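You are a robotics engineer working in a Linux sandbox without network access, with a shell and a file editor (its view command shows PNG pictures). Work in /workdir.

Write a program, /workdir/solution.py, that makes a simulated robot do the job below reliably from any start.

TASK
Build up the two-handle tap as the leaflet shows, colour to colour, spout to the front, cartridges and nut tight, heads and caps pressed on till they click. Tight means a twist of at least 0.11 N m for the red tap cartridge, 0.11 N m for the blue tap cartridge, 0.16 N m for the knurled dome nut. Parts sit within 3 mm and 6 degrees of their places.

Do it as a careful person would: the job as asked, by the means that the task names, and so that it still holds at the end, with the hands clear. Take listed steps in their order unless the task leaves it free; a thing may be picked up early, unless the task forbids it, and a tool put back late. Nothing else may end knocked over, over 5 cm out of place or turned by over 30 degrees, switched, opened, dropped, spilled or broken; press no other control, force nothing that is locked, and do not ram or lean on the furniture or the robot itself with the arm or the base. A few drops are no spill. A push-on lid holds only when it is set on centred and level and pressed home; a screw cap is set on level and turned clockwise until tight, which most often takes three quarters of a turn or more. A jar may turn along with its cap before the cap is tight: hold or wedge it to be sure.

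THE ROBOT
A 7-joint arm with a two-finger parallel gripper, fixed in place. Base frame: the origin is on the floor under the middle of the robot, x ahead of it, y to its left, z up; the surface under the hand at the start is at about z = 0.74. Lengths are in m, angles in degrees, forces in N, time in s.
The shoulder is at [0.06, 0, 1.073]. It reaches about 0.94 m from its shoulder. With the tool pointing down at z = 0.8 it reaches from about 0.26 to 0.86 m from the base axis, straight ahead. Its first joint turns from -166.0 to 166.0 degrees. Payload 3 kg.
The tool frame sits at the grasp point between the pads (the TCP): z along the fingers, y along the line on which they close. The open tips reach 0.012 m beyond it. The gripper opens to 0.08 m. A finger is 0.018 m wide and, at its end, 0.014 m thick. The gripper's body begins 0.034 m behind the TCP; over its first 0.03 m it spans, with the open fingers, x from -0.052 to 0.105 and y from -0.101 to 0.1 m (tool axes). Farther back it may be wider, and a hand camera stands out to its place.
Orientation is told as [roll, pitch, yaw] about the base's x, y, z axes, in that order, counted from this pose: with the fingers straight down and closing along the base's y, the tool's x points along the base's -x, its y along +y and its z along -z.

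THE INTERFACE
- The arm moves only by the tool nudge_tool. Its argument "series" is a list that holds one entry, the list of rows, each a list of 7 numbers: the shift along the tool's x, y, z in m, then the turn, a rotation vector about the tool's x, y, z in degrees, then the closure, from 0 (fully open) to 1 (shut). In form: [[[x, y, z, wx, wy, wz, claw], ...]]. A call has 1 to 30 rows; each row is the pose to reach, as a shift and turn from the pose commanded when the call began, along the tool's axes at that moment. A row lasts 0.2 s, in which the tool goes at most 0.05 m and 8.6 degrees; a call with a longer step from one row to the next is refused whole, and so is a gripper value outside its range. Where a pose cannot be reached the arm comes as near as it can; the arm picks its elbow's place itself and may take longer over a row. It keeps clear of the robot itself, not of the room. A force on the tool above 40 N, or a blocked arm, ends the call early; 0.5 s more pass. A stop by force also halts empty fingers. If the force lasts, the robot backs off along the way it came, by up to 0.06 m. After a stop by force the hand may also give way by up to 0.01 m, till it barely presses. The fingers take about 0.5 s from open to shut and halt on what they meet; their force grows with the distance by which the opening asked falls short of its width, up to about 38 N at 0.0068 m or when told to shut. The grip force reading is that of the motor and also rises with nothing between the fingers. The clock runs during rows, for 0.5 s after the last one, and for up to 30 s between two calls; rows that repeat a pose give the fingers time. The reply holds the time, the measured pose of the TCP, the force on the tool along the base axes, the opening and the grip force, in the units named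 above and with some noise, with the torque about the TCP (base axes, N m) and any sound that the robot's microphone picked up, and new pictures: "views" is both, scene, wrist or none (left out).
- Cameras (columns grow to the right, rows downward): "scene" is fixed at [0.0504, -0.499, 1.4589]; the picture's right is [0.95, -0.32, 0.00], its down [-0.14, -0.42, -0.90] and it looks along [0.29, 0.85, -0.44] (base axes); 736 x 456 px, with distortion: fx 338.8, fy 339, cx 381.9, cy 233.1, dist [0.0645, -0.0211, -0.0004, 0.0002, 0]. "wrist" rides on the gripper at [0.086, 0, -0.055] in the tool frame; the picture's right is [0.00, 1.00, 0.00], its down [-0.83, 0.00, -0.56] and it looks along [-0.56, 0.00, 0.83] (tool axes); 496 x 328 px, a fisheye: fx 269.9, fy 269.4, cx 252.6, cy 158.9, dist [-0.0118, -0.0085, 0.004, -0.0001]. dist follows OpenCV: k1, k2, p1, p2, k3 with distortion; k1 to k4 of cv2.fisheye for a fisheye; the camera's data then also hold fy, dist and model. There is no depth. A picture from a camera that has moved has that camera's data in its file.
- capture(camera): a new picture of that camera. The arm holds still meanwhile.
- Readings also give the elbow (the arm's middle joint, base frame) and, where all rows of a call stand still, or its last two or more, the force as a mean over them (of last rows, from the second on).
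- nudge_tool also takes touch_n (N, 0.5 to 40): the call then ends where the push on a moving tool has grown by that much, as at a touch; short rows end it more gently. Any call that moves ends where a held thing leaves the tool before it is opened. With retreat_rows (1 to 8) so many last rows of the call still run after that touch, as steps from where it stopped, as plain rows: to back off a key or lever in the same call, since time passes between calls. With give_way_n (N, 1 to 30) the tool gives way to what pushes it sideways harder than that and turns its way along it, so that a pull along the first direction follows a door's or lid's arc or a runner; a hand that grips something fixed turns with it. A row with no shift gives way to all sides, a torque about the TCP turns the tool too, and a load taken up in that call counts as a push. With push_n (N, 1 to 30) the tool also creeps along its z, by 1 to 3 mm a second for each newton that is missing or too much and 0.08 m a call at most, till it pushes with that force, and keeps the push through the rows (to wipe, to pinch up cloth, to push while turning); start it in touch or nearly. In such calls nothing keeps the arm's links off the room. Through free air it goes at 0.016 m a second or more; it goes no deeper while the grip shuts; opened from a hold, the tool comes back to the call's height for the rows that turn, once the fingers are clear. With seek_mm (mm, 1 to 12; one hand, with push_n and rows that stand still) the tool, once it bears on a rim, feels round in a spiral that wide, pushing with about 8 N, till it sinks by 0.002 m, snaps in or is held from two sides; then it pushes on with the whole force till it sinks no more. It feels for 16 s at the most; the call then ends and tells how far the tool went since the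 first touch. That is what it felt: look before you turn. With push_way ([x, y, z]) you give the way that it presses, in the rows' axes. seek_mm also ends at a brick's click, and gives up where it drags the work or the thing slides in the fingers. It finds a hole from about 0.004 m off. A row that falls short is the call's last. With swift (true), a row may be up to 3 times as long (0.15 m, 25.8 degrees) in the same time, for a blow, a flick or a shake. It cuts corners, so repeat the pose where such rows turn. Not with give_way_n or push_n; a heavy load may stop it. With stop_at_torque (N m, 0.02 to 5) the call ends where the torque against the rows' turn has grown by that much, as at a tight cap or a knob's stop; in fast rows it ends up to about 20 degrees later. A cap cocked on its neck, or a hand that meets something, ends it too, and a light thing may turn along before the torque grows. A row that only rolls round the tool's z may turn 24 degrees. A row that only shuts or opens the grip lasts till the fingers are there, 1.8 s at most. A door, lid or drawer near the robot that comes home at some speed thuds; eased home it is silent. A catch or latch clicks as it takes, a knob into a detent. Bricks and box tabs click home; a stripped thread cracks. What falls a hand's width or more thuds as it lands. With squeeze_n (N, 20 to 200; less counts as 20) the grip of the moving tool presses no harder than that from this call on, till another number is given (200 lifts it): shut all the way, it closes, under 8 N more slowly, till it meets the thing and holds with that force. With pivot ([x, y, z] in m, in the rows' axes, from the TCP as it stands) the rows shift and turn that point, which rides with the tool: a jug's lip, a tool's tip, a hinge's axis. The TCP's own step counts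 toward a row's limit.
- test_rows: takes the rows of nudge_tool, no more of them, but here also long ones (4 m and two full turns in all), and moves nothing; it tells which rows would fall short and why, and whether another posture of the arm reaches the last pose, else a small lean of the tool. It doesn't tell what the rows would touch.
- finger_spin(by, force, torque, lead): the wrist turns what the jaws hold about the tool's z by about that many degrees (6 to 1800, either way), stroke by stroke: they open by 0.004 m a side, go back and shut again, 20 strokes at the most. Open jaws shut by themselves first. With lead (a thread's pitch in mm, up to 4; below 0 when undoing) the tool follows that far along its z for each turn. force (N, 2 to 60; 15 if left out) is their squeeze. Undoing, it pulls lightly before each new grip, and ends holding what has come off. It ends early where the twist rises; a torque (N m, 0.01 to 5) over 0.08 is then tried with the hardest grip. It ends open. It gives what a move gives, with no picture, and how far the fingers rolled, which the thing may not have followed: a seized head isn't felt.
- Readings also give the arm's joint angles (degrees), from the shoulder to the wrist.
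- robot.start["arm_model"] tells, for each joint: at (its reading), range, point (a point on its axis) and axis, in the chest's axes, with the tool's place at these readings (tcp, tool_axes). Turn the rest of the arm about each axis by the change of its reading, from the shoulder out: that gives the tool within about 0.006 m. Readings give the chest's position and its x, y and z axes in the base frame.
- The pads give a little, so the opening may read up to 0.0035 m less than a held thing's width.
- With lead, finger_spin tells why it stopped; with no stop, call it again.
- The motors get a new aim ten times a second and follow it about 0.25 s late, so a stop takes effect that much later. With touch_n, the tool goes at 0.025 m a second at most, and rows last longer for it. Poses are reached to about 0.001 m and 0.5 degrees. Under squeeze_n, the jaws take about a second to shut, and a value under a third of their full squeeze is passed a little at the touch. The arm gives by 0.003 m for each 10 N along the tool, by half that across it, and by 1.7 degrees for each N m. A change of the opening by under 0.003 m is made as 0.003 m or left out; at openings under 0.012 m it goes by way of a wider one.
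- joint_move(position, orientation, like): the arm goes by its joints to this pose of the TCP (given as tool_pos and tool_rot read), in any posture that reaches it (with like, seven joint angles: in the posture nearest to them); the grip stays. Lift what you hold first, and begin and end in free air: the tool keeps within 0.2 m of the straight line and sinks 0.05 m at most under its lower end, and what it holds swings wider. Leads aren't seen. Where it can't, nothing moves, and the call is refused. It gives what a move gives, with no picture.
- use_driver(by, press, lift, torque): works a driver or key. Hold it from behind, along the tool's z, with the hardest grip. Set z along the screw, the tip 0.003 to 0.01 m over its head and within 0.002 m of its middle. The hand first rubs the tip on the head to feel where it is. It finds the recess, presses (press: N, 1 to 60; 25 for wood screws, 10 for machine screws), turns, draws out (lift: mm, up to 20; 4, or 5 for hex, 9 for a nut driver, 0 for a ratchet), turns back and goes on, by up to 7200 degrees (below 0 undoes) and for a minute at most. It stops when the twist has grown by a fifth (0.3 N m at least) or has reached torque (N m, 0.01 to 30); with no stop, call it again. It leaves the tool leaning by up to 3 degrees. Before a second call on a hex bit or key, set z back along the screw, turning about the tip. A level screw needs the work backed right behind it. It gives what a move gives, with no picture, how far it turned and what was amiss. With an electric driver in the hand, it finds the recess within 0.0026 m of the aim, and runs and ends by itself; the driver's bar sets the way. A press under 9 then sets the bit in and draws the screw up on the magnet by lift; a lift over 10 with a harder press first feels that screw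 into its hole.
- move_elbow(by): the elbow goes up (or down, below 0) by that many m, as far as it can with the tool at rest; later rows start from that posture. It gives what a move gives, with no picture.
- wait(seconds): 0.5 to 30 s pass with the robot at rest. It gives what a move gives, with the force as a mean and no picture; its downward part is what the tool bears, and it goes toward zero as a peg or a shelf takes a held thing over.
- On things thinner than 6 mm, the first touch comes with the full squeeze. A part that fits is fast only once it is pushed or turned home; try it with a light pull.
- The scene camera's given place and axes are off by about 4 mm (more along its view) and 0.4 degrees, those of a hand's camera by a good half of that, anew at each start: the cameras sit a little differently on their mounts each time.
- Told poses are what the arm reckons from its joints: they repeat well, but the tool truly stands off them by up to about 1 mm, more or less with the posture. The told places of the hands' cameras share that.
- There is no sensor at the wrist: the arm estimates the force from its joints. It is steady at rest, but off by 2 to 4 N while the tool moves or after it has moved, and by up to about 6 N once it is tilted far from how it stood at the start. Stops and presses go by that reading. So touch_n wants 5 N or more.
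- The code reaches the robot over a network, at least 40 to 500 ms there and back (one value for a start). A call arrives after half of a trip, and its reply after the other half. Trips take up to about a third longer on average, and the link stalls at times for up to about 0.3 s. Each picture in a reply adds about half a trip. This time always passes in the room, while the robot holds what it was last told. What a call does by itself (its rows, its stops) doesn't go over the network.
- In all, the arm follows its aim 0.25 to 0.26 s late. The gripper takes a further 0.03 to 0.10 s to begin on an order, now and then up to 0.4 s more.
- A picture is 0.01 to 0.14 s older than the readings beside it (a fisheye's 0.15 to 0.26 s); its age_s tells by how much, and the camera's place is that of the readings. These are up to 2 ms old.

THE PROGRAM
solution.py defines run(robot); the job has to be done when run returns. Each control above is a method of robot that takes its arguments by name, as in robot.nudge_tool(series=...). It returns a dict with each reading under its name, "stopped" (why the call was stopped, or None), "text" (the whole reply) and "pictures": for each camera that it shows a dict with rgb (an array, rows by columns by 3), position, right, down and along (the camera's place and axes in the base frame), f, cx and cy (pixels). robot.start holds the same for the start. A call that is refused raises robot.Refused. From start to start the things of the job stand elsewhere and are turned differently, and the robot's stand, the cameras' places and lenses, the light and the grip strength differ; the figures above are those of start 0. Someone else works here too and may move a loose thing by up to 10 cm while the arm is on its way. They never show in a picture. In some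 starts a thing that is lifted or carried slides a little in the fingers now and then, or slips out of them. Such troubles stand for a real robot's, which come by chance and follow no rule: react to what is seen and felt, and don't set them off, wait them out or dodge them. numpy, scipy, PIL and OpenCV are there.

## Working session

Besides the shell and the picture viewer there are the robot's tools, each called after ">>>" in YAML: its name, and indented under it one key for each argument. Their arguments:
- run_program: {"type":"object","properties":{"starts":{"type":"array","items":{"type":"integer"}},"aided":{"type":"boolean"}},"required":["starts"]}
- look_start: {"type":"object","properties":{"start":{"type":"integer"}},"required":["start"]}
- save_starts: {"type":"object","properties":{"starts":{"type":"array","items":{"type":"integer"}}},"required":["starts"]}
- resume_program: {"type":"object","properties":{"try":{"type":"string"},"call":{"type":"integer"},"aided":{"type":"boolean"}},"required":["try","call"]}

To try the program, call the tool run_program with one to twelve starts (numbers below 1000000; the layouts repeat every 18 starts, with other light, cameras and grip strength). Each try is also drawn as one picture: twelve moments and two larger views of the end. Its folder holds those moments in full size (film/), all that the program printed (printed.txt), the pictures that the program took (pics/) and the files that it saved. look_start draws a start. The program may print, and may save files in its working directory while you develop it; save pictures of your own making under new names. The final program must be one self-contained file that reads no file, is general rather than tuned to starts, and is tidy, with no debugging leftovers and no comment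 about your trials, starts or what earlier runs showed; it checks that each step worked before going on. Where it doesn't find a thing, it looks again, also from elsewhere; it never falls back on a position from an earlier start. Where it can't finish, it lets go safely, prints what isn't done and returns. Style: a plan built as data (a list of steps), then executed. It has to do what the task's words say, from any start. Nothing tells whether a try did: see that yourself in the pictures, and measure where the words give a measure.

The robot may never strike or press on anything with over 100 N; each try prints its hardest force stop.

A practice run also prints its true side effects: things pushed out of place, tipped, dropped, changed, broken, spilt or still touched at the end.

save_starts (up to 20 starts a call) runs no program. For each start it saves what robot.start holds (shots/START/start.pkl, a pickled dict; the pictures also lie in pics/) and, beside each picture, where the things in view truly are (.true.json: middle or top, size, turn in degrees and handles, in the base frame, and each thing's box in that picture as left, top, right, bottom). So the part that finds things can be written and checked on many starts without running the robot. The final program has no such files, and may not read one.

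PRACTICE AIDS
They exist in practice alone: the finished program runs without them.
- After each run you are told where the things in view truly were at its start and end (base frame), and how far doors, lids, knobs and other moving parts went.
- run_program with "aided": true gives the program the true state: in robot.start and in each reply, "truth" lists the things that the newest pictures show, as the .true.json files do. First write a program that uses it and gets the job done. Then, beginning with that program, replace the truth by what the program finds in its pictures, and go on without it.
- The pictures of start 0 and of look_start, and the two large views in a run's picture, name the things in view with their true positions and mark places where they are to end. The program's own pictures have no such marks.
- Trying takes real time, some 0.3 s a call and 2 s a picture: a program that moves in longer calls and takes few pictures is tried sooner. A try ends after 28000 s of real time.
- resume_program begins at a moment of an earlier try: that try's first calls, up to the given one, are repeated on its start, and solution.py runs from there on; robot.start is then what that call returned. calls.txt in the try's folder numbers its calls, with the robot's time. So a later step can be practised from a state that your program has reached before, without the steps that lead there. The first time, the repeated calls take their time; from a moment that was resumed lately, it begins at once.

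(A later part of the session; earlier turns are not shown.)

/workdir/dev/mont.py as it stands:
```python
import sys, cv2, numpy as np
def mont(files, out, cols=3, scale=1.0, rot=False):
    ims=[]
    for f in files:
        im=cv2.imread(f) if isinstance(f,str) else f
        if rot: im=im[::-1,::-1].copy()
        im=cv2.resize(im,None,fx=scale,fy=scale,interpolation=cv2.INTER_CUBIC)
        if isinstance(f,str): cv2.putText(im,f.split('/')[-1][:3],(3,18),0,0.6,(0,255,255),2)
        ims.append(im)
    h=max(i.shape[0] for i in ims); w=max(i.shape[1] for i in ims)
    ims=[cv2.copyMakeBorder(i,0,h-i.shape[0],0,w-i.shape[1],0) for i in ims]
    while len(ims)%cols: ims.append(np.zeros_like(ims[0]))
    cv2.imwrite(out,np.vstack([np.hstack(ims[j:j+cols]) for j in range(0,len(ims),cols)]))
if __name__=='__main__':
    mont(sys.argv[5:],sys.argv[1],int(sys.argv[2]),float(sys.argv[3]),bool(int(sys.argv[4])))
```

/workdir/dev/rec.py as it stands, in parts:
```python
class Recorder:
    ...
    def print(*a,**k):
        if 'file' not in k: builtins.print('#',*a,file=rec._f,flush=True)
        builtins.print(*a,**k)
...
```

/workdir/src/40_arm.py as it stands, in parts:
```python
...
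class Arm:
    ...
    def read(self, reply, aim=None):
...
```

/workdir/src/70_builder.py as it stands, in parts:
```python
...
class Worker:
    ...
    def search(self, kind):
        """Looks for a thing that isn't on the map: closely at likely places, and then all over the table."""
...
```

```bash
cd /workdir/dev; grep -A14 "def loadrun\|def worker_at\|def picview" dv.py | head -60; cd ..; grep -E "^860 |^86[1-4] " runs/051_start107/trace.txt | cut -c150-520; echo; python - <<'E'
import re,glob
import numpy as np
for f in sorted(glob.glob('runs/0[345]*/trace.txt')):
    L=open(f).read().split('\n'); cur=''
    for i,l in enumerate(L):
        if l.startswith('# >> ') and l.split()[2] in('lay','click_on','screw_on','stage','square_spout'): cur=l[5:30]
        if 'heard: pop' in l or 'force' in l and 'stopped' in l and 'as much as' not in l: print(f,cur,l[:30],l[-150:])
        if l.startswith('# >> let_go') and i+1<len(L):
            g=lambda s: re.search(r' p\[(.*?)\]',s)
            a,b=g(L[i-1]),g(L[i+1])
            if a and b:
                d=np.linalg.norm(np.array(eval(a[1]))[:2]-np.array(eval(b[1]))[:2])*1e3
                if d>1.6: print('   shift',f,cur,L[i+1][:5],round(d,1),re.search(r'F\[.*?\]',L[i+1])[0])
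E
```

```text
def loadrun(run):
    return pickle.load(open(f'/workdir/runs/{run}/rec.pkl','rb'))
def worker_at(rec,k):
    e=rec['dump'][k]; d=e[4]
    w=Builder(FakeRobot(rec['pics'][e[2]-1][1] if e[2] else rec['start']))
    sc=w.scene=Scene(Pose(*d['tap'])); w.arm.camera=Camera(Pose(*d['mount']),d['tint'])
    for k in ('corners','sides','walls','clutter'): setattr(sc,k,d[k])
    K={k.name:k for k in KINDS+[LEAFLET]}; th=[]
    for n,p,R,loose in d['things']:
        th.append(Thing(K[n],Pose(p,R))); th[-1].loose=loose
    sc.leaflet=[t for t in th if t.kind is LEAFLET]; sc.things=[t for t in th if t.kind is not LEAFLET]
    sc.falls={K[n]:p for n,p in d.get('falls',{}).items()}
    w.load=th[d['load']] if d['load'] is not None else None; w.hold=Pose(*d['hold']) if d['hold'] else None; w.arm.opening=d['opening']
    return w
'''
HELP+='''
def picview(run,n,cam=None,width=0.08):
    d=json.load(open(f'/workdir/runs/{run}/pics/{n:03d}_wrist.json')); d['rgb']=cv2.imread(f'/workdir/runs/{run}/pics/{n:03d}_wrist.png')[:,:,::-1].copy()
    v=View(d); nominal=Pose(CAMERA,np.array([[0,1,0],unit([-0.83,0,-0.56]),unit([-0.56,0,0.83])]).T)
    return View(d,cam or Camera(),v.told@nominal.inverse(),width)
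'''
HELP+='''
def scene_of(d):
    sc=Scene(Pose(*d['tap']))
    for k in ('corners','sides','walls','clutter'): setattr(sc,k,d[k])
    K={k.name:k for k in KINDS+[LEAFLET]}; th=[]
    for n,p,R,loose in d['things']:
        th.append(Thing(K[n],Pose(p,R))); th[-1].loose=loose
    sc.leaflet=[t for t in th if t.kind is LEAFLET]; sc.things=[t for t in th if t.kind is not LEAFLET]
    return sc
'''
59.2 p[0.4404, 0.6747, 0.8438] r[-0.2, -0.4, 88.0] F[-2.4, -3.4, 3.1] Tz-0.03 w0.0437 j[58, 58, 4, 62, -4, 60, -26] mean force: [-1.5, -2.22, 11.28] | the tool went since the first touch: [0.0001, 0.0, -0.01] | heard: snap | stopped in row 8: it sank and bears again, or is held from two sides; the commanded pose is now the measured one
2, -4, 59, -26] 
-26] 
 -25] mean force: [-5.24, -3.66, 0.53]
, 62, -4, 62, -26] heard: pop

runs/030_start16/trace.txt screw_on dome nut@0 [918s 580 nudge_tool series=8rows cl first touch: [-0.0007, 0.0, 0.0001] | stopped in row 8: it sank and bears again, or is held from two sides; the commanded pose is now the measured one
runs/030_start16/trace.txt click_on red head@-90 [11 662 nudge_tool series=1rows cl  | stopped in row 1: the force on the tool passed its limit at 40 N (the readings are from after the stop); the commanded pose is now the measured one
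runs/030_start16/trace.txt click_on red head@-90 [11 # Trying again, as the fingers (stopped in row 1: the force on the tool passed its limit at 40 N (the readings are from after the stop); the commanded pose is now the measured one).
runs/030_start16/trace.txt click_on red head@-90 [11 726 nudge_tool series=8rows cl 002, 0.0001, -0.0098] | heard: snap | stopped in row 8: it sank and bears again, or is held from two sides; the commanded pose is now the measured one
runs/030_start16/trace.txt click_on blue head@90 [12 753 nudge_tool series=8rows cl 0.0002, 0.0, -0.0098] | heard: snap | stopped in row 8: it sank and bears again, or is held from two sides; the commanded pose is now the measured one
runs/030_start16/trace.txt click_on red cap@-90 [129 782 nudge_tool series=8rows cl 009, 0.0005, -0.0016] | heard: snap | stopped in row 8: it sank and bears again, or is held from two sides; the commanded pose is now the measured one
runs/030_start4/trace.txt screw_on blue cartridge@9 187 nudge_tool series=8rows cl  touch: [-0.0002, -0.0013, -0.0049] | stopped in row 8: it sank and bears again, or is held from two sides; the commanded pose is now the measured one
runs/035_start11/trace.txt screw_on blue cartridge@9 127 nudge_tool series=8rows cl t touch: [-0.001, -0.0017, -0.0001] | stopped in row 8: it sank and bears again, or is held from two sides; the commanded pose is now the measured one
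runs/035_start11/trace.txt screw_on dome nut@0 [868s 509 nudge_tool series=8rows cl first touch: [0.0, 0.0004, -0.0002] | stopped in row 8: it sank and bears again, or is held from two sides; the commanded pose is now the measured one
runs/035_start5/trace.txt screw_on blue cartridge@9 128 nudge_tool series=8rows cl  touch: [-0.0001, -0.0001, -0.0001] | stopped in row 8: it sank and bears again, or is held from two sides; the commanded pose is now the measured one
runs/035_start5/trace.txt screw_on dome nut@0 [1000 556 nudge_tool series=8rows cl irst touch: [-0.0003, -0.0002, 0.0] | stopped in row 8: it sank and bears again, or is held from two sides; the commanded pose is now the measured one
runs/035_start5/trace.txt click_on red cap@-90 [135 696 nudge_tool series=8rows cl .0, -0.0005, -0.0038] | heard: snap | stopped in row 8: it sank and bears again, or is held from two sides; the commanded pose is now the measured one
runs/035_start8/trace.txt lay base ring@-90 [71s] 87 nudge_tool series=8rows cla t touch: [-0.0003, 0.0001, -0.0039] | stopped in row 8: it sank and bears again, or is held from two sides; the commanded pose is now the measured one
runs/035_start8/trace.txt lay shroud@90 [463s] 297 nudge_tool series=8rows cl rst touch: [0.0002, 0.0008, -0.008] | stopped in row 8: it sank and bears again, or is held from two sides; the commanded pose is now the measured one
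runs/036_start0/trace.txt screw_on blue cartridge@9 129 nudge_tool series=8rows cl t touch: [-0.0005, 0.0003, -0.0051] | stopped in row 8: it sank and bears again, or is held from two sides; the commanded pose is now the measured one
runs/036_start2/trace.txt stage red cartridge red c 327 nudge_tool series=8rows cl he first touch: [0.0, 0.0, -0.0005] | stopped in row 8: it sank and bears again, or is held from two sides; the commanded pose is now the measured one
runs/036_start2/trace.txt screw_on dome nut@0 [1361 762 nudge_tool series=8rows cl t touch: [0.0001, -0.0005, -0.0007] | stopped in row 8: it sank and bears again, or is held from two sides; the commanded pose is now the measured one
runs/036_start2/trace.txt click_on red cap@-90 [171 904 nudge_tool series=8rows cl 06, -0.0012, -0.0045] | heard: snap | stopped in row 8: it sank and bears again, or is held from two sides; the commanded pose is now the measured one
runs/036_start3/trace.txt screw_on dome nut@0 [936s 525 nudge_tool series=8rows cl he first touch: [0.0, 0.0, -0.0001] | stopped in row 8: it sank and bears again, or is held from two sides; the commanded pose is now the measured one
runs/036_start3/trace.txt click_on blue head@90 [12 637 nudge_tool series=8rows cl 0.0, 0.0002, -0.0265] | heard: snap | stopped in row 8: it sank and bears again, or is held from two sides; the commanded pose is now the measured one
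runs/036_start3/trace.txt click_on red cap@-90 [131 664 nudge_tool series=8rows cl 05, -0.0007, -0.0042] | heard: snap | stopped in row 8: it sank and bears again, or is held from two sides; the commanded pose is now the measured one
runs/040_start8/trace.txt  # touch z 22.9 pitch 46.0 | (a  22.9 pitch 46.0 | (array([2.21, 0.52, 9.34]), 'cz', 18.0, 'tilt', 106) w 0.0348 F [ 2.   3.8 -1.6] stopped in row 7: the force on the tool changed by
runs/042_start0/trace.txt screw_on blue cartridge@9 205 nudge_tool series=8rows cl irst touch: [-0.0001, 0.0, -0.0003] | stopped in row 8: it sank and bears again, or is held from two sides; the commanded pose is now the measured one
runs/042_start1/trace.txt screw_on dome nut@0 [781s 515 nudge_tool series=8rows cl he first touch: [0.0, 0.0, -0.0003] | stopped in row 8: it sank and bears again, or is held from two sides; the commanded pose is now the measured one
runs/042_start1/trace.txt click_on red cap@-90 [107 663 nudge_tool series=8rows cl 01, -0.0004, -0.0045] | heard: snap | stopped in row 8: it sank and bears again, or is held from two sides; the commanded pose is now the measured one
runs/042_start1/trace.txt click_on blue cap@90 [113 692 nudge_tool series=8rows cl .0, -0.0003, -0.0044] | heard: snap | stopped in row 8: it sank and bears again, or is held from two sides; the commanded pose is now the measured one
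runs/042_start6/trace.txt screw_on dome nut@0 [755s 504 nudge_tool series=8rows cl first touch: [0.0, 0.0001, -0.0001] | stopped in row 8: it sank and bears again, or is held from two sides; the commanded pose is now the measured one
runs/042_start6/trace.txt click_on red head@-90 [10 658 nudge_tool series=21rows c | stopped in row 18: the force on the tool passed its limit at 50 N (the readings are from after the stop); the commanded pose is now the measured one
runs/042_start6/trace.txt click_on blue head@90 [11 851 nudge_tool series=8rows cl 02, -0.0003, -0.0108] | heard: snap | stopped in row 8: it sank and bears again, or is held from two sides; the commanded pose is now the measured one
runs/042_start6/trace.txt click_on red cap@-90 [133 879 nudge_tool series=8rows cl 05, -0.0016, -0.0012] | heard: snap | stopped in row 8: it sank and bears again, or is held from two sides; the commanded pose is now the measured one
runs/045_start0/trace.txt screw_on blue cartridge@9 126 nudge_tool series=8rows cl rst touch: [0.001, 0.0004, -0.0011] | stopped in row 8: it sank and bears again, or is held from two sides; the commanded pose is now the measured one
runs/045_start0/trace.txt screw_on red cartridge@-9 188 nudge_tool series=8rows cl  touch: [-0.0002, -0.0006, -0.0003] | stopped in row 8: it sank and bears again, or is held from two sides; the commanded pose is now the measured one
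runs/045_start0/trace.txt screw_on dome nut@0 [759s 501 nudge_tool series=8rows cl t touch: [-0.0029, -0.002, -0.0106] | stopped in row 8: it sank and bears again, or is held from two sides; the commanded pose is now the measured one
runs/045_start0/trace.txt click_on red head@-90 [95 588 nudge_tool series=8rows cl 012, 0.0002, -0.0123] | heard: snap | stopped in row 8: it sank and bears again, or is held from two sides; the commanded pose is now the measured one
runs/045_start0/trace.txt click_on blue head@90 [10 617 nudge_tool series=8rows cl 004, 0.0003, -0.0064] | heard: snap | stopped in row 8: it sank and bears again, or is held from two sides; the commanded pose is now the measured one
runs/045_start0/trace.txt click_on red cap@-90 [106 645 nudge_tool series=8rows cl  touch: [-0.0014, -0.0012, -0.0032] | stopped in row 8: it sank and bears again, or is held from two sides; the commanded pose is now the measured one
runs/045_start4/trace.txt click_on red head@-90 [81 518 nudge_tool series=8rows cl 0.0001, 0.0, -0.0089] | heard: snap | stopped in row 8: it sank and bears again, or is held from two sides; the commanded pose is now the measured one
runs/045_start4/trace.txt click_on blue head@90 [86 548 nudge_tool series=8rows cl  | stopped in row 8: the force on the tool passed its limit at 42 N (the readings are from after the stop); the commanded pose is now the measured one
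runs/045_start4/trace.txt click_on red cap@-90 [916 576 nudge_tool series=8rows cl 04, -0.0011, -0.0011] | heard: snap | stopped in row 8: it sank and bears again, or is held from two sides; the commanded pose is now the measured one
runs/045_start7/trace.txt lay base ring@-90 [66s] 84 nudge_tool series=8rows cla st touch: [0.0004, -0.0004, -0.015] | stopped in row 8: it sank and bears again, or is held from two sides; the commanded pose is now the measured one
runs/045_start8/trace.txt screw_on blue cartridge@9 297 nudge_tool series=8rows cl he first touch: [0.0, 0.0, -0.0001] | stopped in row 8: it sank and bears again, or is held from two sides; the commanded pose is now the measured one
runs/045_start8/trace.txt screw_on dome nut@0 [1111 903 nudge_tool series=8rows cl he first touch: [0.0, 0.0, -0.0002] | stopped in row 8: it sank and bears again, or is held from two sides; the commanded pose is now the measured one
runs/045_start8/trace.txt click_on red head@-90 [12 988 nudge_tool series=8rows cl .0, -0.0001, -0.0095] | heard: snap | stopped in row 8: it sank and bears again, or is held from two sides; the commanded pose is now the measured one
runs/045_start8/trace.txt click_on blue head@90 [13 1016 nudge_tool series=8rows c  touch: [-0.0002, -0.0007, -0.0011] | stopped in row 8: it sank and bears again, or is held from two sides; the commanded pose is now the measured one
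runs/046_start7/trace.txt screw_on dome nut@0 [613s 92 nudge_tool series=8rows cla  touch: [-0.0003, -0.0033, -0.0001] | stopped in row 8: it sank and bears again, or is held from two sides; the commanded pose is now the measured one
runs/046_start7/trace.txt click_on red head@-90 [79 183 nudge_tool series=8rows cl .0, -0.0005, -0.0092] | heard: snap | stopped in row 8: it sank and bears again, or is held from two sides; the commanded pose is now the measured one
runs/046_start7/trace.txt click_on blue head@90 [84 212 nudge_tool series=8rows cl [-0.0002, 0.0, -0.01] | heard: snap | stopped in row 8: it sank and bears again, or is held from two sides; the commanded pose is now the measured one
runs/046_start7/trace.txt click_on red cap@-90 [892 240 nudge_tool series=8rows cl 02, -0.0007, -0.0044] | heard: snap | stopped in row 8: it sank and bears again, or is held from two sides; the commanded pose is now the measured one
runs/048_start27/trace.txt screw_on dome nut@0 [1264 674 nudge_tool series=8rows cl t touch: [-0.0009, 0.0084, -0.0136] | stopped in row 8: it sank and bears again, or is held from two sides; the commanded pose is now the measured one
runs/049_start13/trace.txt screw_on blue cartridge@9 132 nudge_tool series=8rows cl  touch: [-0.0001, -0.0003, -0.0003] | stopped in row 8: it sank and bears again, or is held from two sides; the commanded pose is now the measured one
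runs/049_start13/trace.txt lay shroud@-90 [824s] 558 nudge_tool series=8rows cl t touch: [-0.0004, 0.0004, -0.0027] | stopped in row 8: it sank and bears again, or is held from two sides; the commanded pose is now the measured one
runs/049_start14/trace.txt screw_on dome nut@0 [1100 685 nudge_tool series=8rows cl st touch: [0.0001, 0.0001, -0.0001] | stopped in row 8: it sank and bears again, or is held from two sides; the commanded pose is now the measured one
runs/049_start15/trace.txt screw_on dome nut@0 [1286 846 nudge_tool series=8rows cl he first touch: [0.0, 0.0, -0.0001] | stopped in row 8: it sank and bears again, or is held from two sides; the commanded pose is now the measured one
runs/049_start15/trace.txt click_on red head@-90 [14 931 nudge_tool series=8rows cl 05, -0.0006, -0.0059] | heard: snap | stopped in row 8: it sank and bears again, or is held from two sides; the commanded pose is now the measured one
runs/049_start15/trace.txt click_on blue head@90 [15 1132 nudge_tool series=8rows c 02, -0.0003, -0.0102] | heard: snap | stopped in row 8: it sank and bears again, or is held from two sides; the commanded pose is now the measured one
runs/049_start17/trace.txt screw_on blue cartridge@9 124 nudge_tool series=8rows cl  touch: [-0.0007, -0.0005, -0.0055] | stopped in row 8: it sank and bears again, or is held from two sides; the commanded pose is now the measured one
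runs/049_start17/trace.txt stage red cartridge red c 261 nudge_tool series=8rows cl t touch: [-0.0011, 0.0009, -0.0074] | stopped in row 8: it sank and bears again, or is held from two sides; the commanded pose is now the measured one
runs/049_start2/trace.txt lay glide ring@0 [1302s] 828 nudge_tool series=8rows cl first touch: [0.0004, -0.0005, 0.0] | stopped in row 8: it sank and bears again, or is held from two sides; the commanded pose is now the measured one
runs/049_start2/trace.txt stage red head red head@- 864 nudge_tool series=1rows cl  | stopped in row 1: the force on the tool passed its limit at 40 N (the readings are from after the stop); the commanded pose is now the measured one
runs/049_start2/trace.txt lay spout@0 [1440s] 922 nudge_tool series=8rows cl t touch: [0.0023, -0.0027, -0.0143] | stopped in row 8: it sank and bears again, or is held from two sides; the commanded pose is now the measured one
runs/049_start2/trace.txt lay spout@0 [1440s] 924 nudge_tool series=8rows cl t touch: [-0.0018, 0.0024, -0.0324] | stopped in row 8: it sank and bears again, or is held from two sides; the commanded pose is now the measured one
runs/049_start2/trace.txt screw_on dome nut@0 [1689 1058 nudge_tool series=8rows c first touch: [0.0, -0.0003, 0.0001] | stopped in row 8: it sank and bears again, or is held from two sides; the commanded pose is now the measured one
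runs/049_start2/trace.txt click_on red head@-90 [18 1147 nudge_tool series=8rows c .0, -0.0001, -0.0103] | heard: snap | stopped in row 8: it sank and bears again, or is held from two sides; the commanded pose is now the measured one
runs/049_start3/trace.txt screw_on red cartridge@-9 334 nudge_tool series=8rows cl t touch: [-0.0004, -0.0004, -0.005] | stopped in row 8: it sank and bears again, or is held from two sides; the commanded pose is now the measured one
runs/049_start3/trace.txt stage spout spout@0  [212 1257 nudge_tool series=8rows c  touch: [-0.0002, -0.0002, -0.0424] | stopped in row 8: it sank and bears again, or is held from two sides; the commanded pose is now the measured one
runs/049_start3/trace.txt screw_on dome nut@0 [2363 1445 nudge_tool series=1rows c [-0.59, -0.47, -2.03] | the forearm leant on something, up to 15 N | stopped in row 1: the arm was blocked; the commanded pose is now the measured one
runs/049_start3/trace.txt screw_on dome nut@0 [2363 1447 nudge_tool series=1rows c forearm leant on something, up to 15 N | stopped in row 1: the arm was blocked (hand on something outside); the commanded pose is now the measured one
runs/049_start3/trace.txt screw_on dome nut@0 [2567 1564 nudge_tool series=8rows c  touch: [-0.0004, -0.0015, -0.0005] | stopped in row 8: it sank and bears again, or is held from two sides; the commanded pose is now the measured one
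runs/049_start5/trace.txt screw_on dome nut@0 [2307 1398 nudge_tool series=8rows c  touch: [-0.0001, -0.0002, -0.0026] | stopped in row 8: it sank and bears again, or is held from two sides; the commanded pose is now the measured one
runs/049_start5/trace.txt click_on red head@-90 [24 1480 nudge_tool series=1rows c  | stopped in row 1: the force on the tool passed its limit at 40 N (the readings are from after the stop); the commanded pose is now the measured one
runs/049_start5/trace.txt click_on red head@-90 [24 1488 nudge_tool series=8rows c 01, -0.0001, -0.0091] | heard: snap | stopped in row 8: it sank and bears again, or is held from two sides; the commanded pose is now the measured one
runs/051_start100/trace.txt lay shroud@90 [2506s] 1551 nudge_tool series=8rows c st touch: [0.0005, 0.0015, -0.0001] | stopped in row 8: it sank and bears again, or is held from two sides; the commanded pose is now the measured one
runs/051_start100/trace.txt lay shroud@90 [2506s] 1553 nudge_tool series=8rows c st touch: [0.0006, -0.0006, 0.0003] | stopped in row 8: it sank and bears again, or is held from two sides; the commanded pose is now the measured one
runs/051_start100/trace.txt screw_on dome nut@0 [3171 1878 nudge_tool series=8rows c  touch: [-0.0001, -0.0008, -0.0028] | stopped in row 8: it sank and bears again, or is held from two sides; the commanded pose is now the measured one
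runs/051_start100/trace.txt click_on red head@-90 [33 1966 nudge_tool series=8rows c : [0.0, 0.0, -0.0106] | heard: snap | stopped in row 8: it sank and bears again, or is held from two sides; the commanded pose is now the measured one
runs/051_start100/trace.txt click_on blue head@90 [34 1993 nudge_tool series=8rows c 001, 0.0001, -0.0059] | heard: snap | stopped in row 8: it sank and bears again, or is held from two sides; the commanded pose is now the measured one
runs/051_start100/trace.txt click_on red cap@-90 [353 2036 nudge_tool series=8rows c 03, -0.0009, -0.0011] | heard: snap | stopped in row 8: it sank and bears again, or is held from two sides; the commanded pose is now the measured one
runs/051_start101/trace.txt screw_on blue cartridge@9 141 nudge_tool series=8rows cl irst touch: [-0.0001, -0.0001, 0.0] | stopped in row 8: it sank and bears again, or is held from two sides; the commanded pose is now the measured one
   shift runs/051_start101/trace.txt lay glide ring@0 [1091s] 587 n 1.9 F[2.1, 1.0, 2.6]
runs/051_start101/trace.txt screw_on dome nut@0 [1227 668 nudge_tool series=8rows cl he first touch: [0.0, 0.0, -0.0003] | stopped in row 8: it sank and bears again, or is held from two sides; the commanded pose is now the measured one
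runs/051_start102/trace.txt stage base ring base ring 184 nudge_tool series=8rows cl  touch: [-0.0011, -0.0005, -0.0004] | stopped in row 8: it sank and bears again, or is held from two sides; the commanded pose is now the measured one
runs/051_start102/trace.txt screw_on blue cartridge@9 209 nudge_tool series=8rows cl t touch: [-0.0012, -0.0001, -0.005] | stopped in row 8: it sank and bears again, or is held from two sides; the commanded pose is now the measured one
runs/051_start102/trace.txt screw_on dome nut@0 [1884 1071 nudge_tool series=8rows c  | stopped in row 6: the force on the tool passed its limit at 40 N (the readings are from after the stop); the commanded pose is now the measured one
runs/051_start102/trace.txt screw_on dome nut@0 [1884 1073 nudge_tool series=8rows c ce the first touch: [0.0, 0.0, 0.0] | stopped in row 8: it sank and bears again, or is held from two sides; the commanded pose is now the measured one
runs/051_start102/trace.txt click_on red head@-90 [20 1157 nudge_tool series=8rows c 006, 0.0011, -0.0057] | heard: snap | stopped in row 8: it sank and bears again, or is held from two sides; the commanded pose is now the measured one
runs/051_start102/trace.txt click_on blue head@90 [21 1200 nudge_tool series=8rows c 0.0001, 0.0, -0.0096] | heard: snap | stopped in row 8: it sank and bears again, or is held from two sides; the commanded pose is now the measured one
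runs/051_start105/trace.txt stage blue cartridge blue 612 nudge_tool series=8rows cl irst touch: [0.0, -0.0005, -0.0009] | stopped in row 8: it sank and bears again, or is held from two sides; the commanded pose is now the measured one
runs/051_start105/trace.txt screw_on dome nut@0 [2915 1693 nudge_tool series=8rows c st touch: [0.0013, 0.0007, -0.0013] | stopped in row 8: it sank and bears again, or is held from two sides; the commanded pose is now the measured one
runs/051_start105/trace.txt click_on red head@-90 [34 1909 nudge_tool series=8rows c 03, -0.0001, -0.0063] | heard: snap | stopped in row 8: it sank and bears again, or is held from two sides; the commanded pose is now the measured one
runs/051_start105/trace.txt click_on blue head@90 [35 1939 nudge_tool series=8rows c 0.0001, 0.0, -0.0108] | heard: snap | stopped in row 8: it sank and bears again, or is held from two sides; the commanded pose is now the measured one
runs/051_start105/trace.txt click_on blue cap@90 [369 2073 nudge_tool series=8rows c 03, -0.0006, -0.0044] | heard: snap | stopped in row 8: it sank and bears again, or is held from two sides; the commanded pose is now the measured one
runs/051_start106/trace.txt screw_on blue cartridge@9 224 nudge_tool series=8rows cl t touch: [0.0001, -0.0001, -0.0004] | stopped in row 8: it sank and bears again, or is held from two sides; the commanded pose is now the measured one
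runs/051_start106/trace.txt screw_on dome nut@0 [1096 552 nudge_tool series=8rows cl t touch: [0.0011, -0.0001, -0.0042] | stopped in row 8: it sank and bears again, or is held from two sides; the commanded pose is now the measured one
runs/051_start106/trace.txt click_on red head@-90 [15 728 nudge_tool series=8rows cl 0.0002, 0.0, -0.0103] | heard: snap | stopped in row 8: it sank and bears again, or is held from two sides; the commanded pose is now the measured one
runs/051_start106/trace.txt click_on blue head@90 [18 849 nudge_tool series=28rows c 7] stopped in row 2: the force on the tool passed its limit at 40 N (the readings are from after the stop); the commanded pose is now the measured one
runs/051_start106/trace.txt click_on blue head@90 [19 933 nudge_tool series=8rows cl 0.0002, 0.0, -0.0059] | heard: snap | stopped in row 8: it sank and bears again, or is held from two sides; the commanded pose is now the measured one
runs/051_start107/trace.txt lay base ring@-90 [232s] 183 nudge_tool series=8rows cl t touch: [-0.0003, 0.0011, -0.0029] | stopped in row 8: it sank and bears again, or is held from two sides; the commanded pose is now the measured one
runs/051_start107/trace.txt screw_on blue cartridge@9 274 nudge_tool series=8rows cl irst touch: [-0.0001, -0.0001, 0.0] | stopped in row 8: it sank and bears again, or is held from two sides; the commanded pose is now the measured one
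runs/051_start107/trace.txt lay shroud@90 [935s] 516 nudge_tool series=8rows cl  touch: [-0.0002, -0.0007, -0.0005] | stopped in row 8: it sank and bears again, or is held from two sides; the commanded pose is now the measured one
runs/051_start107/trace.txt lay glide ring@0 [1026s] 541 nudge_tool series=8rows cl  touch: [-0.0004, -0.0002, -0.0311] | stopped in row 8: it sank and bears again, or is held from two sides; the commanded pose is now the measured one
runs/051_start107/trace.txt screw_on dome nut@0 [1441 737 nudge_tool series=8rows cl irst touch: [0.0, -0.0007, -0.0012] | stopped in row 8: it sank and bears again, or is held from two sides; the commanded pose is now the measured one
runs/051_start107/trace.txt click_on red head@-90 [16 832 nudge_tool series=8rows cl 04, -0.0007, -0.0058] | heard: snap | stopped in row 8: it sank and bears again, or is held from two sides; the commanded pose is now the measured one
runs/051_start107/trace.txt click_on blue head@90 [17 860 nudge_tool series=8rows cl  [0.0001, 0.0, -0.01] | heard: snap | stopped in row 8: it sank and bears again, or is held from two sides; the commanded pose is now the measured one
   shift runs/051_start107/trace.txt click_on blue head@90 [17 863 n 2.5 F[-5.5, -3.0, -0.5]
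runs/051_start107/trace.txt click_on blue head@90 [17 864 nudge_tool series=1rows cl claw0.35 touch_n=16 t1463.4 p[0.4405, 0.6747, 0.8686] r[-0.2, -0.2, 87.7] F[-1.4, -0.4, -0.6] Tz-0.29 w0.0515 j[58, 56, 4, 62, -4, 62, -26] heard: pop
runs/051_start108/trace.txt lay shroud@90 [636s] 302 nudge_tool series=8rows cl t touch: [-0.0009, -0.001, -0.0071] | stopped in row 8: it sank and bears again, or is held from two sides; the commanded pose is now the measured one
runs/051_start108/trace.txt screw_on dome nut@0 [1383 555 nudge_tool series=8rows cl st touch: [0.0003, 0.0003, -0.0006] | stopped in row 8: it sank and bears again, or is held from two sides; the commanded pose is now the measured one
runs/051_start108/trace.txt click_on red head@-90 [16 658 nudge_tool series=8rows cl 05, -0.0002, -0.0061] | heard: snap | stopped in row 8: it sank and bears again, or is held from two sides; the commanded pose is now the measured one
runs/051_start108/trace.txt click_on blue head@90 [17 701 nudge_tool series=8rows cl 0007, 0.001, -0.0056] | heard: snap | stopped in row 8: it sank and bears again, or is held from two sides; the commanded pose is now the measured one
runs/051_start108/trace.txt click_on red cap@-90 [182 729 nudge_tool series=8rows cl 004, -0.001, -0.0048] | heard: snap | stopped in row 8: it sank and bears again, or is held from two sides; the commanded pose is now the measured one
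runs/051_start109/trace.txt lay base ring@-90 [309s] 243 nudge_tool series=8rows cl t touch: [0.0002, -0.0012, -0.0025] | stopped in row 8: it sank and bears again, or is held from two sides; the commanded pose is now the measured one
runs/051_start109/trace.txt screw_on blue cartridge@9 320 nudge_tool series=8rows cl t touch: [-0.0006, -0.0007, 0.0001] | stopped in row 8: it sank and bears again, or is held from two sides; the commanded pose is now the measured one
runs/051_start109/trace.txt screw_on dome nut@0 [1333 769 nudge_tool series=8rows cl t touch: [-0.0001, 0.0001, -0.0011] | stopped in row 8: it sank and bears again, or is held from two sides; the commanded pose is now the measured one
runs/051_start109/trace.txt click_on red head@-90 [15 871 nudge_tool series=8rows cl 06, -0.0005, -0.0129] | heard: snap | stopped in row 8: it sank and bears again, or is held from two sides; the commanded pose is now the measured one
runs/051_start109/trace.txt click_on blue head@90 [16 899 nudge_tool series=8rows cl 0.0, 0.0002, -0.0096] | heard: snap | stopped in row 8: it sank and bears again, or is held from two sides; the commanded pose is now the measured one
```

```bash
cd /workdir; sed -n '/inspect red cartridge n4 0.56 tilt 102 at \[ 120. -200/,$p' runs/051_start100/trace.txt | head -14 | cut -c1-330; echo; grep -B32 "Setback: the dome nut does not" runs/051_start105/trace.txt | sed 's/nudge_tool series=//; s/ j\[.*\]//' | cut -c1-150; sed -n '/Setback: the dome nut does not/,$p' runs/051_start105/trace.txt | sed -n '/>> screw_on/,/>> square/p' | grep -v test_rows | sed 's/nudge_tool series=//; s/ j\[.*\]//' | cut -c1-150 | tail -22
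```

```text
#   inspect red cartridge n4 0.56 tilt 102 at [ 120. -200.   11.] true 102 off 1
312 test_rows series=11rows claw0.64  would fall short: row 5, 6, 7, 8 (row 5: joint 2, 7 at its end (1 is at the shoulder); short by 0.002 m and 54.0 degrees; another posture of the arm reaches the last pose)
313 test_rows series=11rows claw0.64  would fall short: row 5, 6, 7, 8 (row 5: joint 2, 7 at its end (1 is at the shoulder); short by 0.001 m and 52.0 degrees; another posture of the arm reaches the last pose)
314 test_rows series=11rows claw0.64  would fall short: row 5, 6, 7, 8 (row 5: joint 2, 7 at its end (1 is at the shoulder); short by 0.001 m and 52.0 degrees; another posture of the arm reaches the last pose)
315 test_rows series=11rows claw0.64  would fall short: row 5, 6, 7, 8 (row 5: joint 2, 7 at its end (1 is at the shoulder); short by 0.002 m and 54.0 degrees; another posture of the arm reaches the last pose)
316 test_rows series=11rows claw0.64  would fall short: row 5, 6, 7, 8 (row 5: joint 2, 7 at its end (1 is at the shoulder); short by 0.002 m and 54.0 degrees; another posture of the arm reaches the last pose)
317 test_rows series=11rows claw0.64  would fall short: row 5, 6, 7, 8 (row 5: joint 2, 7 at its end (1 is at the shoulder); short by 0.002 m and 52.0 degrees; another posture of the arm reaches the last pose)
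318 test_rows series=11rows claw0.64  would fall short: row 5, 6, 7, 8 (row 5: joint 2, 7 at its end (1 is at the shoulder); short by 0.002 m and 52.0 degrees; another posture of the arm reaches the last pose)
319 test_rows series=11rows claw0.64  would fall short: row 5, 6, 7, 8 (row 5: joint 2, 7 at its end (1 is at the shoulder); short by 0.002 m and 54.0 degrees; another posture of the arm reaches the last pose)
320 test_rows series=11rows claw0.64  would fall short: row 5, 6, 7, 8 (row 5: joint 2, 7 at its end (1 is at the shoulder); short by 0.002 m and 49.0 degrees; another posture of the arm reaches the last pose)
321 test_rows series=11rows claw0.64  would fall short: row 5, 6, 7, 8 (row 5: joint 2, 7 at its end (1 is at the shoulder); short by 0.002 m and 54.0 degrees; another posture of the arm reaches the last pose)
322 test_rows series=11rows claw0.64  would fall short: row 5, 6, 7, 8 (row 5: joint 2, 7 at its end (1 is at the shoulder); short by 0.002 m and 54.0 degrees; another posture of the arm reaches the last pose)
323 test_rows series=11rows claw0.64  would fall short: row 5, 6, 7, 8 (row 5: joint 2, 7 at its end (1 is at the shoulder); short by 0.002 m and 52.0 degrees; another posture of the arm reaches the last pose)
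324 test_rows series=11rows claw0.64  would fall short: row 5, 6, 7, 8 (row 5: joint 2, 7 at its end (1 is at the shoulder); short by 0.001 m and 52.0 degrees; another posture of the arm reaches the last pose)

1775 7rows claw1.00 squeeze_n=26 t2729.1 p[0.7254, 0.3003, 0.8499] r[0.0, 0.0, -5.2] F[-2.3, -0.3, 0.1] Tz0.2 w0.0348 
1776 7rows claw0.45 t2731.4 p[0.7253, 0.3002, 0.85] r[0.0, -0.3, 114.6] F[-2.3, 0.3, 1.1] Tz-0.2 w0.0446 
1777 2rows claw1.00 squeeze_n=26 t2732.5 p[0.7244, 0.3009, 0.8494] r[0.0, -0.1, 109.6] F[-1.8, 0.8, -0.1] Tz0.19 w0.0354 
1778 2rows claw1.00 squeeze_n=26 t2733.6 p[0.7246, 0.3005, 0.8494] r[0.0, -0.1, 104.6] F[-2.0, -0.1, 0.1] Tz0.18 w0.0356 
1779 2rows claw1.00 squeeze_n=26 t2734.7 p[0.7245, 0.3009, 0.8495] r[0.0, -0.2, 99.4] F[-1.9, 1.1, 0.8] Tz0.07 w0.0356 
1780 2rows claw1.00 squeeze_n=26 t2735.8 p[0.7246, 0.3008, 0.8495] r[0.0, -0.2, 94.2] F[-1.5, 0.5, 0.4] Tz0.02 w0.0354 
1781 2rows claw1.00 squeeze_n=26 t2736.9 p[0.7247, 0.3009, 0.8495] r[0.0, -0.2, 89.2] F[-1.5, 1.0, -0.1] Tz-0.14 w0.0348 
1782 2rows claw1.00 squeeze_n=26 t2738.0 p[0.7247, 0.3004, 0.8495] r[0.0, -0.3, 84.8] F[-2.6, -0.1, 0.4] Tz0.21 w0.0348 
1783 2rows claw1.00 squeeze_n=26 t2739.1 p[0.7248, 0.301, 0.8495] r[0.0, -0.3, 80.0] F[-1.0, 0.2, -0.3] Tz0.19 w0.0351 
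1784 2rows claw1.00 squeeze_n=26 t2740.2 p[0.7248, 0.3007, 0.8495] r[0.0, -0.3, 74.7] F[-2.6, 0.7, 0.4] Tz0.09 w0.0356 
1785 2rows claw1.00 squeeze_n=26 t2741.3 p[0.7248, 0.3006, 0.8496] r[0.0, -0.3, 69.4] F[-3.2, 1.4, 0.4] Tz0.03 w0.0356 
1786 2rows claw1.00 squeeze_n=26 t2742.4 p[0.7251, 0.3007, 0.8497] r[0.1, 0.0, 64.3] F[-1.4, 1.0, -0.1] Tz0.0 w0.0354 
1787 2rows claw1.00 squeeze_n=26 t2743.4 p[0.7252, 0.3008, 0.8497] r[0.0, 0.0, 59.1] F[-1.5, 0.5, -0.3] Tz-0.22 w0.0348 
1788 2rows claw1.00 squeeze_n=26 t2744.6 p[0.7246, 0.3001, 0.8499] r[0.0, 0.0, 54.8] F[-1.0, -1.1, -0.6] Tz0.22 w0.0348 
1789 13rows claw0.45 t2748.1 p[0.7244, 0.3013, 0.8489] r[0.0, 0.0, 114.1] F[-1.6, 0.1, 0.7] Tz-0.2 w0.0446 
1790 7rows claw1.00 squeeze_n=26 t2750.2 p[0.7253, 0.3002, 0.8495] r[0.0, 0.0, -5.3] F[-0.7, 0.3, 0.8] Tz0.05 w0.0348 
1791 7rows claw0.45 t2752.5 p[0.7247, 0.301, 0.8498] r[0.2, 0.2, 114.6] F[-2.2, 1.5, 0.6] Tz-0.1 w0.0448 
1792 7rows claw1.00 squeeze_n=26 t2754.6 p[0.725, 0.3001, 0.8497] r[-0.1, -0.1, -5.6] F[-1.0, 1.4, 0.6] Tz0.16 w0.0348 
1793 7rows claw0.45 t2756.7 p[0.7247, 0.3008, 0.8494] r[-0.2, 0.1, 114.4] F[-2.2, 1.3, -0.8] Tz-0.09 w0.0437 
1794 2rows claw1.00 squeeze_n=26 t2757.8 p[0.7252, 0.2997, 0.8494] r[-0.1, -0.3, 109.8] F[-1.2, 0.2, 0.3] Tz0.16 w0.0354 
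1795 2rows claw1.00 squeeze_n=26 t2758.9 p[0.7245, 0.3011, 0.8495] r[0.0, -0.3, 104.6] F[-2.1, 1.9, 0.0] Tz0.22 w0.0356 
1796 2rows claw1.00 squeeze_n=26 t2760.0 p[0.725, 0.2996, 0.8496] r[0.0, -0.3, 99.4] F[-2.3, -0.7, 0.2] Tz0.13 w0.0356 
1797 2rows claw1.00 squeeze_n=26 t2761.1 p[0.7247, 0.3011, 0.8495] r[0.0, -0.3, 94.4] F[-0.7, 2.3, -0.4] Tz-0.09 w0.0354 
1798 2rows claw1.00 squeeze_n=26 t2762.2 p[0.7248, 0.2997, 0.8494] r[0.0, -0.3, 89.1] F[-2.9, -0.2, 0.4] Tz-0.16 w0.0348 
1799 2rows claw1.00 squeeze_n=26 t2763.4 p[0.7248, 0.3007, 0.8496] r[0.0, -0.3, 85.0] F[-0.5, -0.2, 0.6] Tz0.18 w0.0346 
1800 2rows claw1.00 squeeze_n=26 t2764.5 p[0.7249, 0.3008, 0.8496] r[0.0, -0.4, 79.9] F[-3.4, 2.7, -0.2] Tz0.16 w0.0351 
1801 2rows claw1.00 squeeze_n=26 t2765.6 p[0.7245, 0.2997, 0.8496] r[0.3, -0.2, 74.4] F[-2.3, 2.0, -0.6] Tz-0.08 w0.0356 
1802 2rows claw1.00 squeeze_n=26 t2766.7 p[0.7249, 0.3008, 0.8493] r[0.2, -0.2, 69.7] F[-2.2, 1.9, 0.4] Tz0.07 w0.0356 
1803 2rows claw1.00 squeeze_n=26 t2767.8 p[0.725, 0.3009, 0.8492] r[0.0, -0.2, 64.1] F[-1.8, 1.1, 0.0] Tz-0.03 w0.0354 
1804 2rows claw1.00 squeeze_n=26 t2768.9 p[0.7251, 0.3008, 0.8492] r[0.0, -0.3, 59.3] F[-1.6, 1.7, -0.2] Tz-0.18 w0.0348 
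1805 2rows claw1.00 squeeze_n=26 t2770.0 p[0.7249, 0.3005, 0.8492] r[0.0, -0.2, 54.7] F[-2.9, 0.7, 1.6] Tz0.16 w0.0348 
1806 13rows claw0.45 t2773.4 p[0.7246, 0.3005, 0.8495] r[-0.1, 0.0, 114.0] F[-2.1, 1.0, 0.6] Tz-0.19 w0.0448 
# Setback: the dome nut does not get tight.
1863 3rows claw0.45 touch_n=8 t2836.3 p[0.7249, 0.3012, 0.8492] r[0.2, 0.1, 114.4] F[-3.5, -0.1, 0.9] Tz-0.17 w0.0435 
1864 7rows claw1.00 squeeze_n=26 t2838.4 p[0.7249, 0.3001, 0.8497] r[0.2, -0.2, -5.5] F[-1.1, -1.7, 0.2] Tz0.36 w0.0348 
1865 7rows claw0.45 t2840.8 p[0.7249, 0.3011, 0.8502] r[-0.3, -0.1, 114.7] F[-1.9, 1.6, 0.0] Tz-0.09 w0.0448 
1866 7rows claw1.00 squeeze_n=26 t2842.8 p[0.7244, 0.3002, 0.8495] r[0.1, 0.3, -5.7] F[-3.6, -1.0, 1.5] Tz0.06 w0.0348 
1867 7rows claw0.45 t2845.1 p[0.7244, 0.3009, 0.849] r[-0.2, 0.1, 114.5] F[-1.4, 0.7, 0.5] Tz-0.19 w0.0437 
1868 2rows claw1.00 squeeze_n=26 t2846.2 p[0.7244, 0.3009, 0.8491] r[0.0, -0.3, 109.8] F[-1.7, 2.5, 0.0] Tz0.19 w0.0354 
1869 2rows claw1.00 squeeze_n=26 t2847.3 p[0.7244, 0.3009, 0.8492] r[0.0, -0.3, 104.7] F[-2.1, 0.0, 1.1] Tz0.18 w0.0356 
1870 2rows claw1.00 squeeze_n=26 t2848.4 p[0.7246, 0.3004, 0.8492] r[0.0, -0.3, 99.5] F[-3.2, 1.2, -0.3] Tz0.03 w0.0356 
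1871 2rows claw1.00 squeeze_n=26 t2849.5 p[0.7245, 0.3014, 0.8492] r[0.0, -0.4, 94.3] F[-0.6, 2.9, 0.6] Tz-0.1 w0.0354 
1872 2rows claw1.00 squeeze_n=26 t2850.6 p[0.7247, 0.3004, 0.8492] r[0.1, -0.3, 89.1] F[-2.3, 1.2, -0.4] Tz-0.19 w0.0348 
1873 2rows claw1.00 squeeze_n=26 t2851.7 p[0.7247, 0.3009, 0.8492] r[0.0, -0.4, 85.0] F[-0.1, 2.6, 0.3] Tz0.4 w0.0348 
1874 2rows claw1.00 squeeze_n=26 t2852.8 p[0.7246, 0.3001, 0.8491] r[0.1, 0.0, 79.6] F[-3.2, 0.8, 1.2] Tz0.35 w0.0354 
1875 8rows claw0.45 t2855.2 p[0.7245, 0.3006, 0.8496] r[0.2, 0.0, 114.4] F[-2.1, 0.3, 0.5] Tz-0.2 w0.0443 
# >> press_top dome nut@0 [3411s]
1877 2rows claw0.45 touch_n=20.0 t2857.7 p[0.7246, 0.3008, 0.89] r[0.2, 0.0, 114.2] F[-2.8, 0.1, -0.4] Tz-0.13 w0.0443 
1878 1rows claw1.00 t2859.6 p[0.7247, 0.3004, 0.8892] r[0.2, 0.0, 114.2] F[-2.3, 0.3, -0.6] Tz-0.09 w0.0
1880 8rows claw1.00 t2862.1 p[0.7248, 0.3006, 0.8892] r[0.3, -0.3, 54.2] F[-2.4, 0.3, 0.2] Tz-0.17 w0.0 
1881 19rows claw1.00 touch_n=8 t2866.2 p[0.7254, 0.3005, 0.8701] r[0.3, -0.3, 54.4] F[-2.7, 1.7, 1.7] Tz-0.09 w0.0 stopped in row 17: the force on the
1882 3rows claw1.00 t2867.5 p[0.7244, 0.301, 0.8911] r[-0.2, -0.1, 54.4] F[-3.5, 1.5, -0.8] Tz-0.23 w0.0 
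#   proud dome nut -0.9 snaps 0
# >> unwind [3424s]
# >> square_spout spout@0 [3424s]
```

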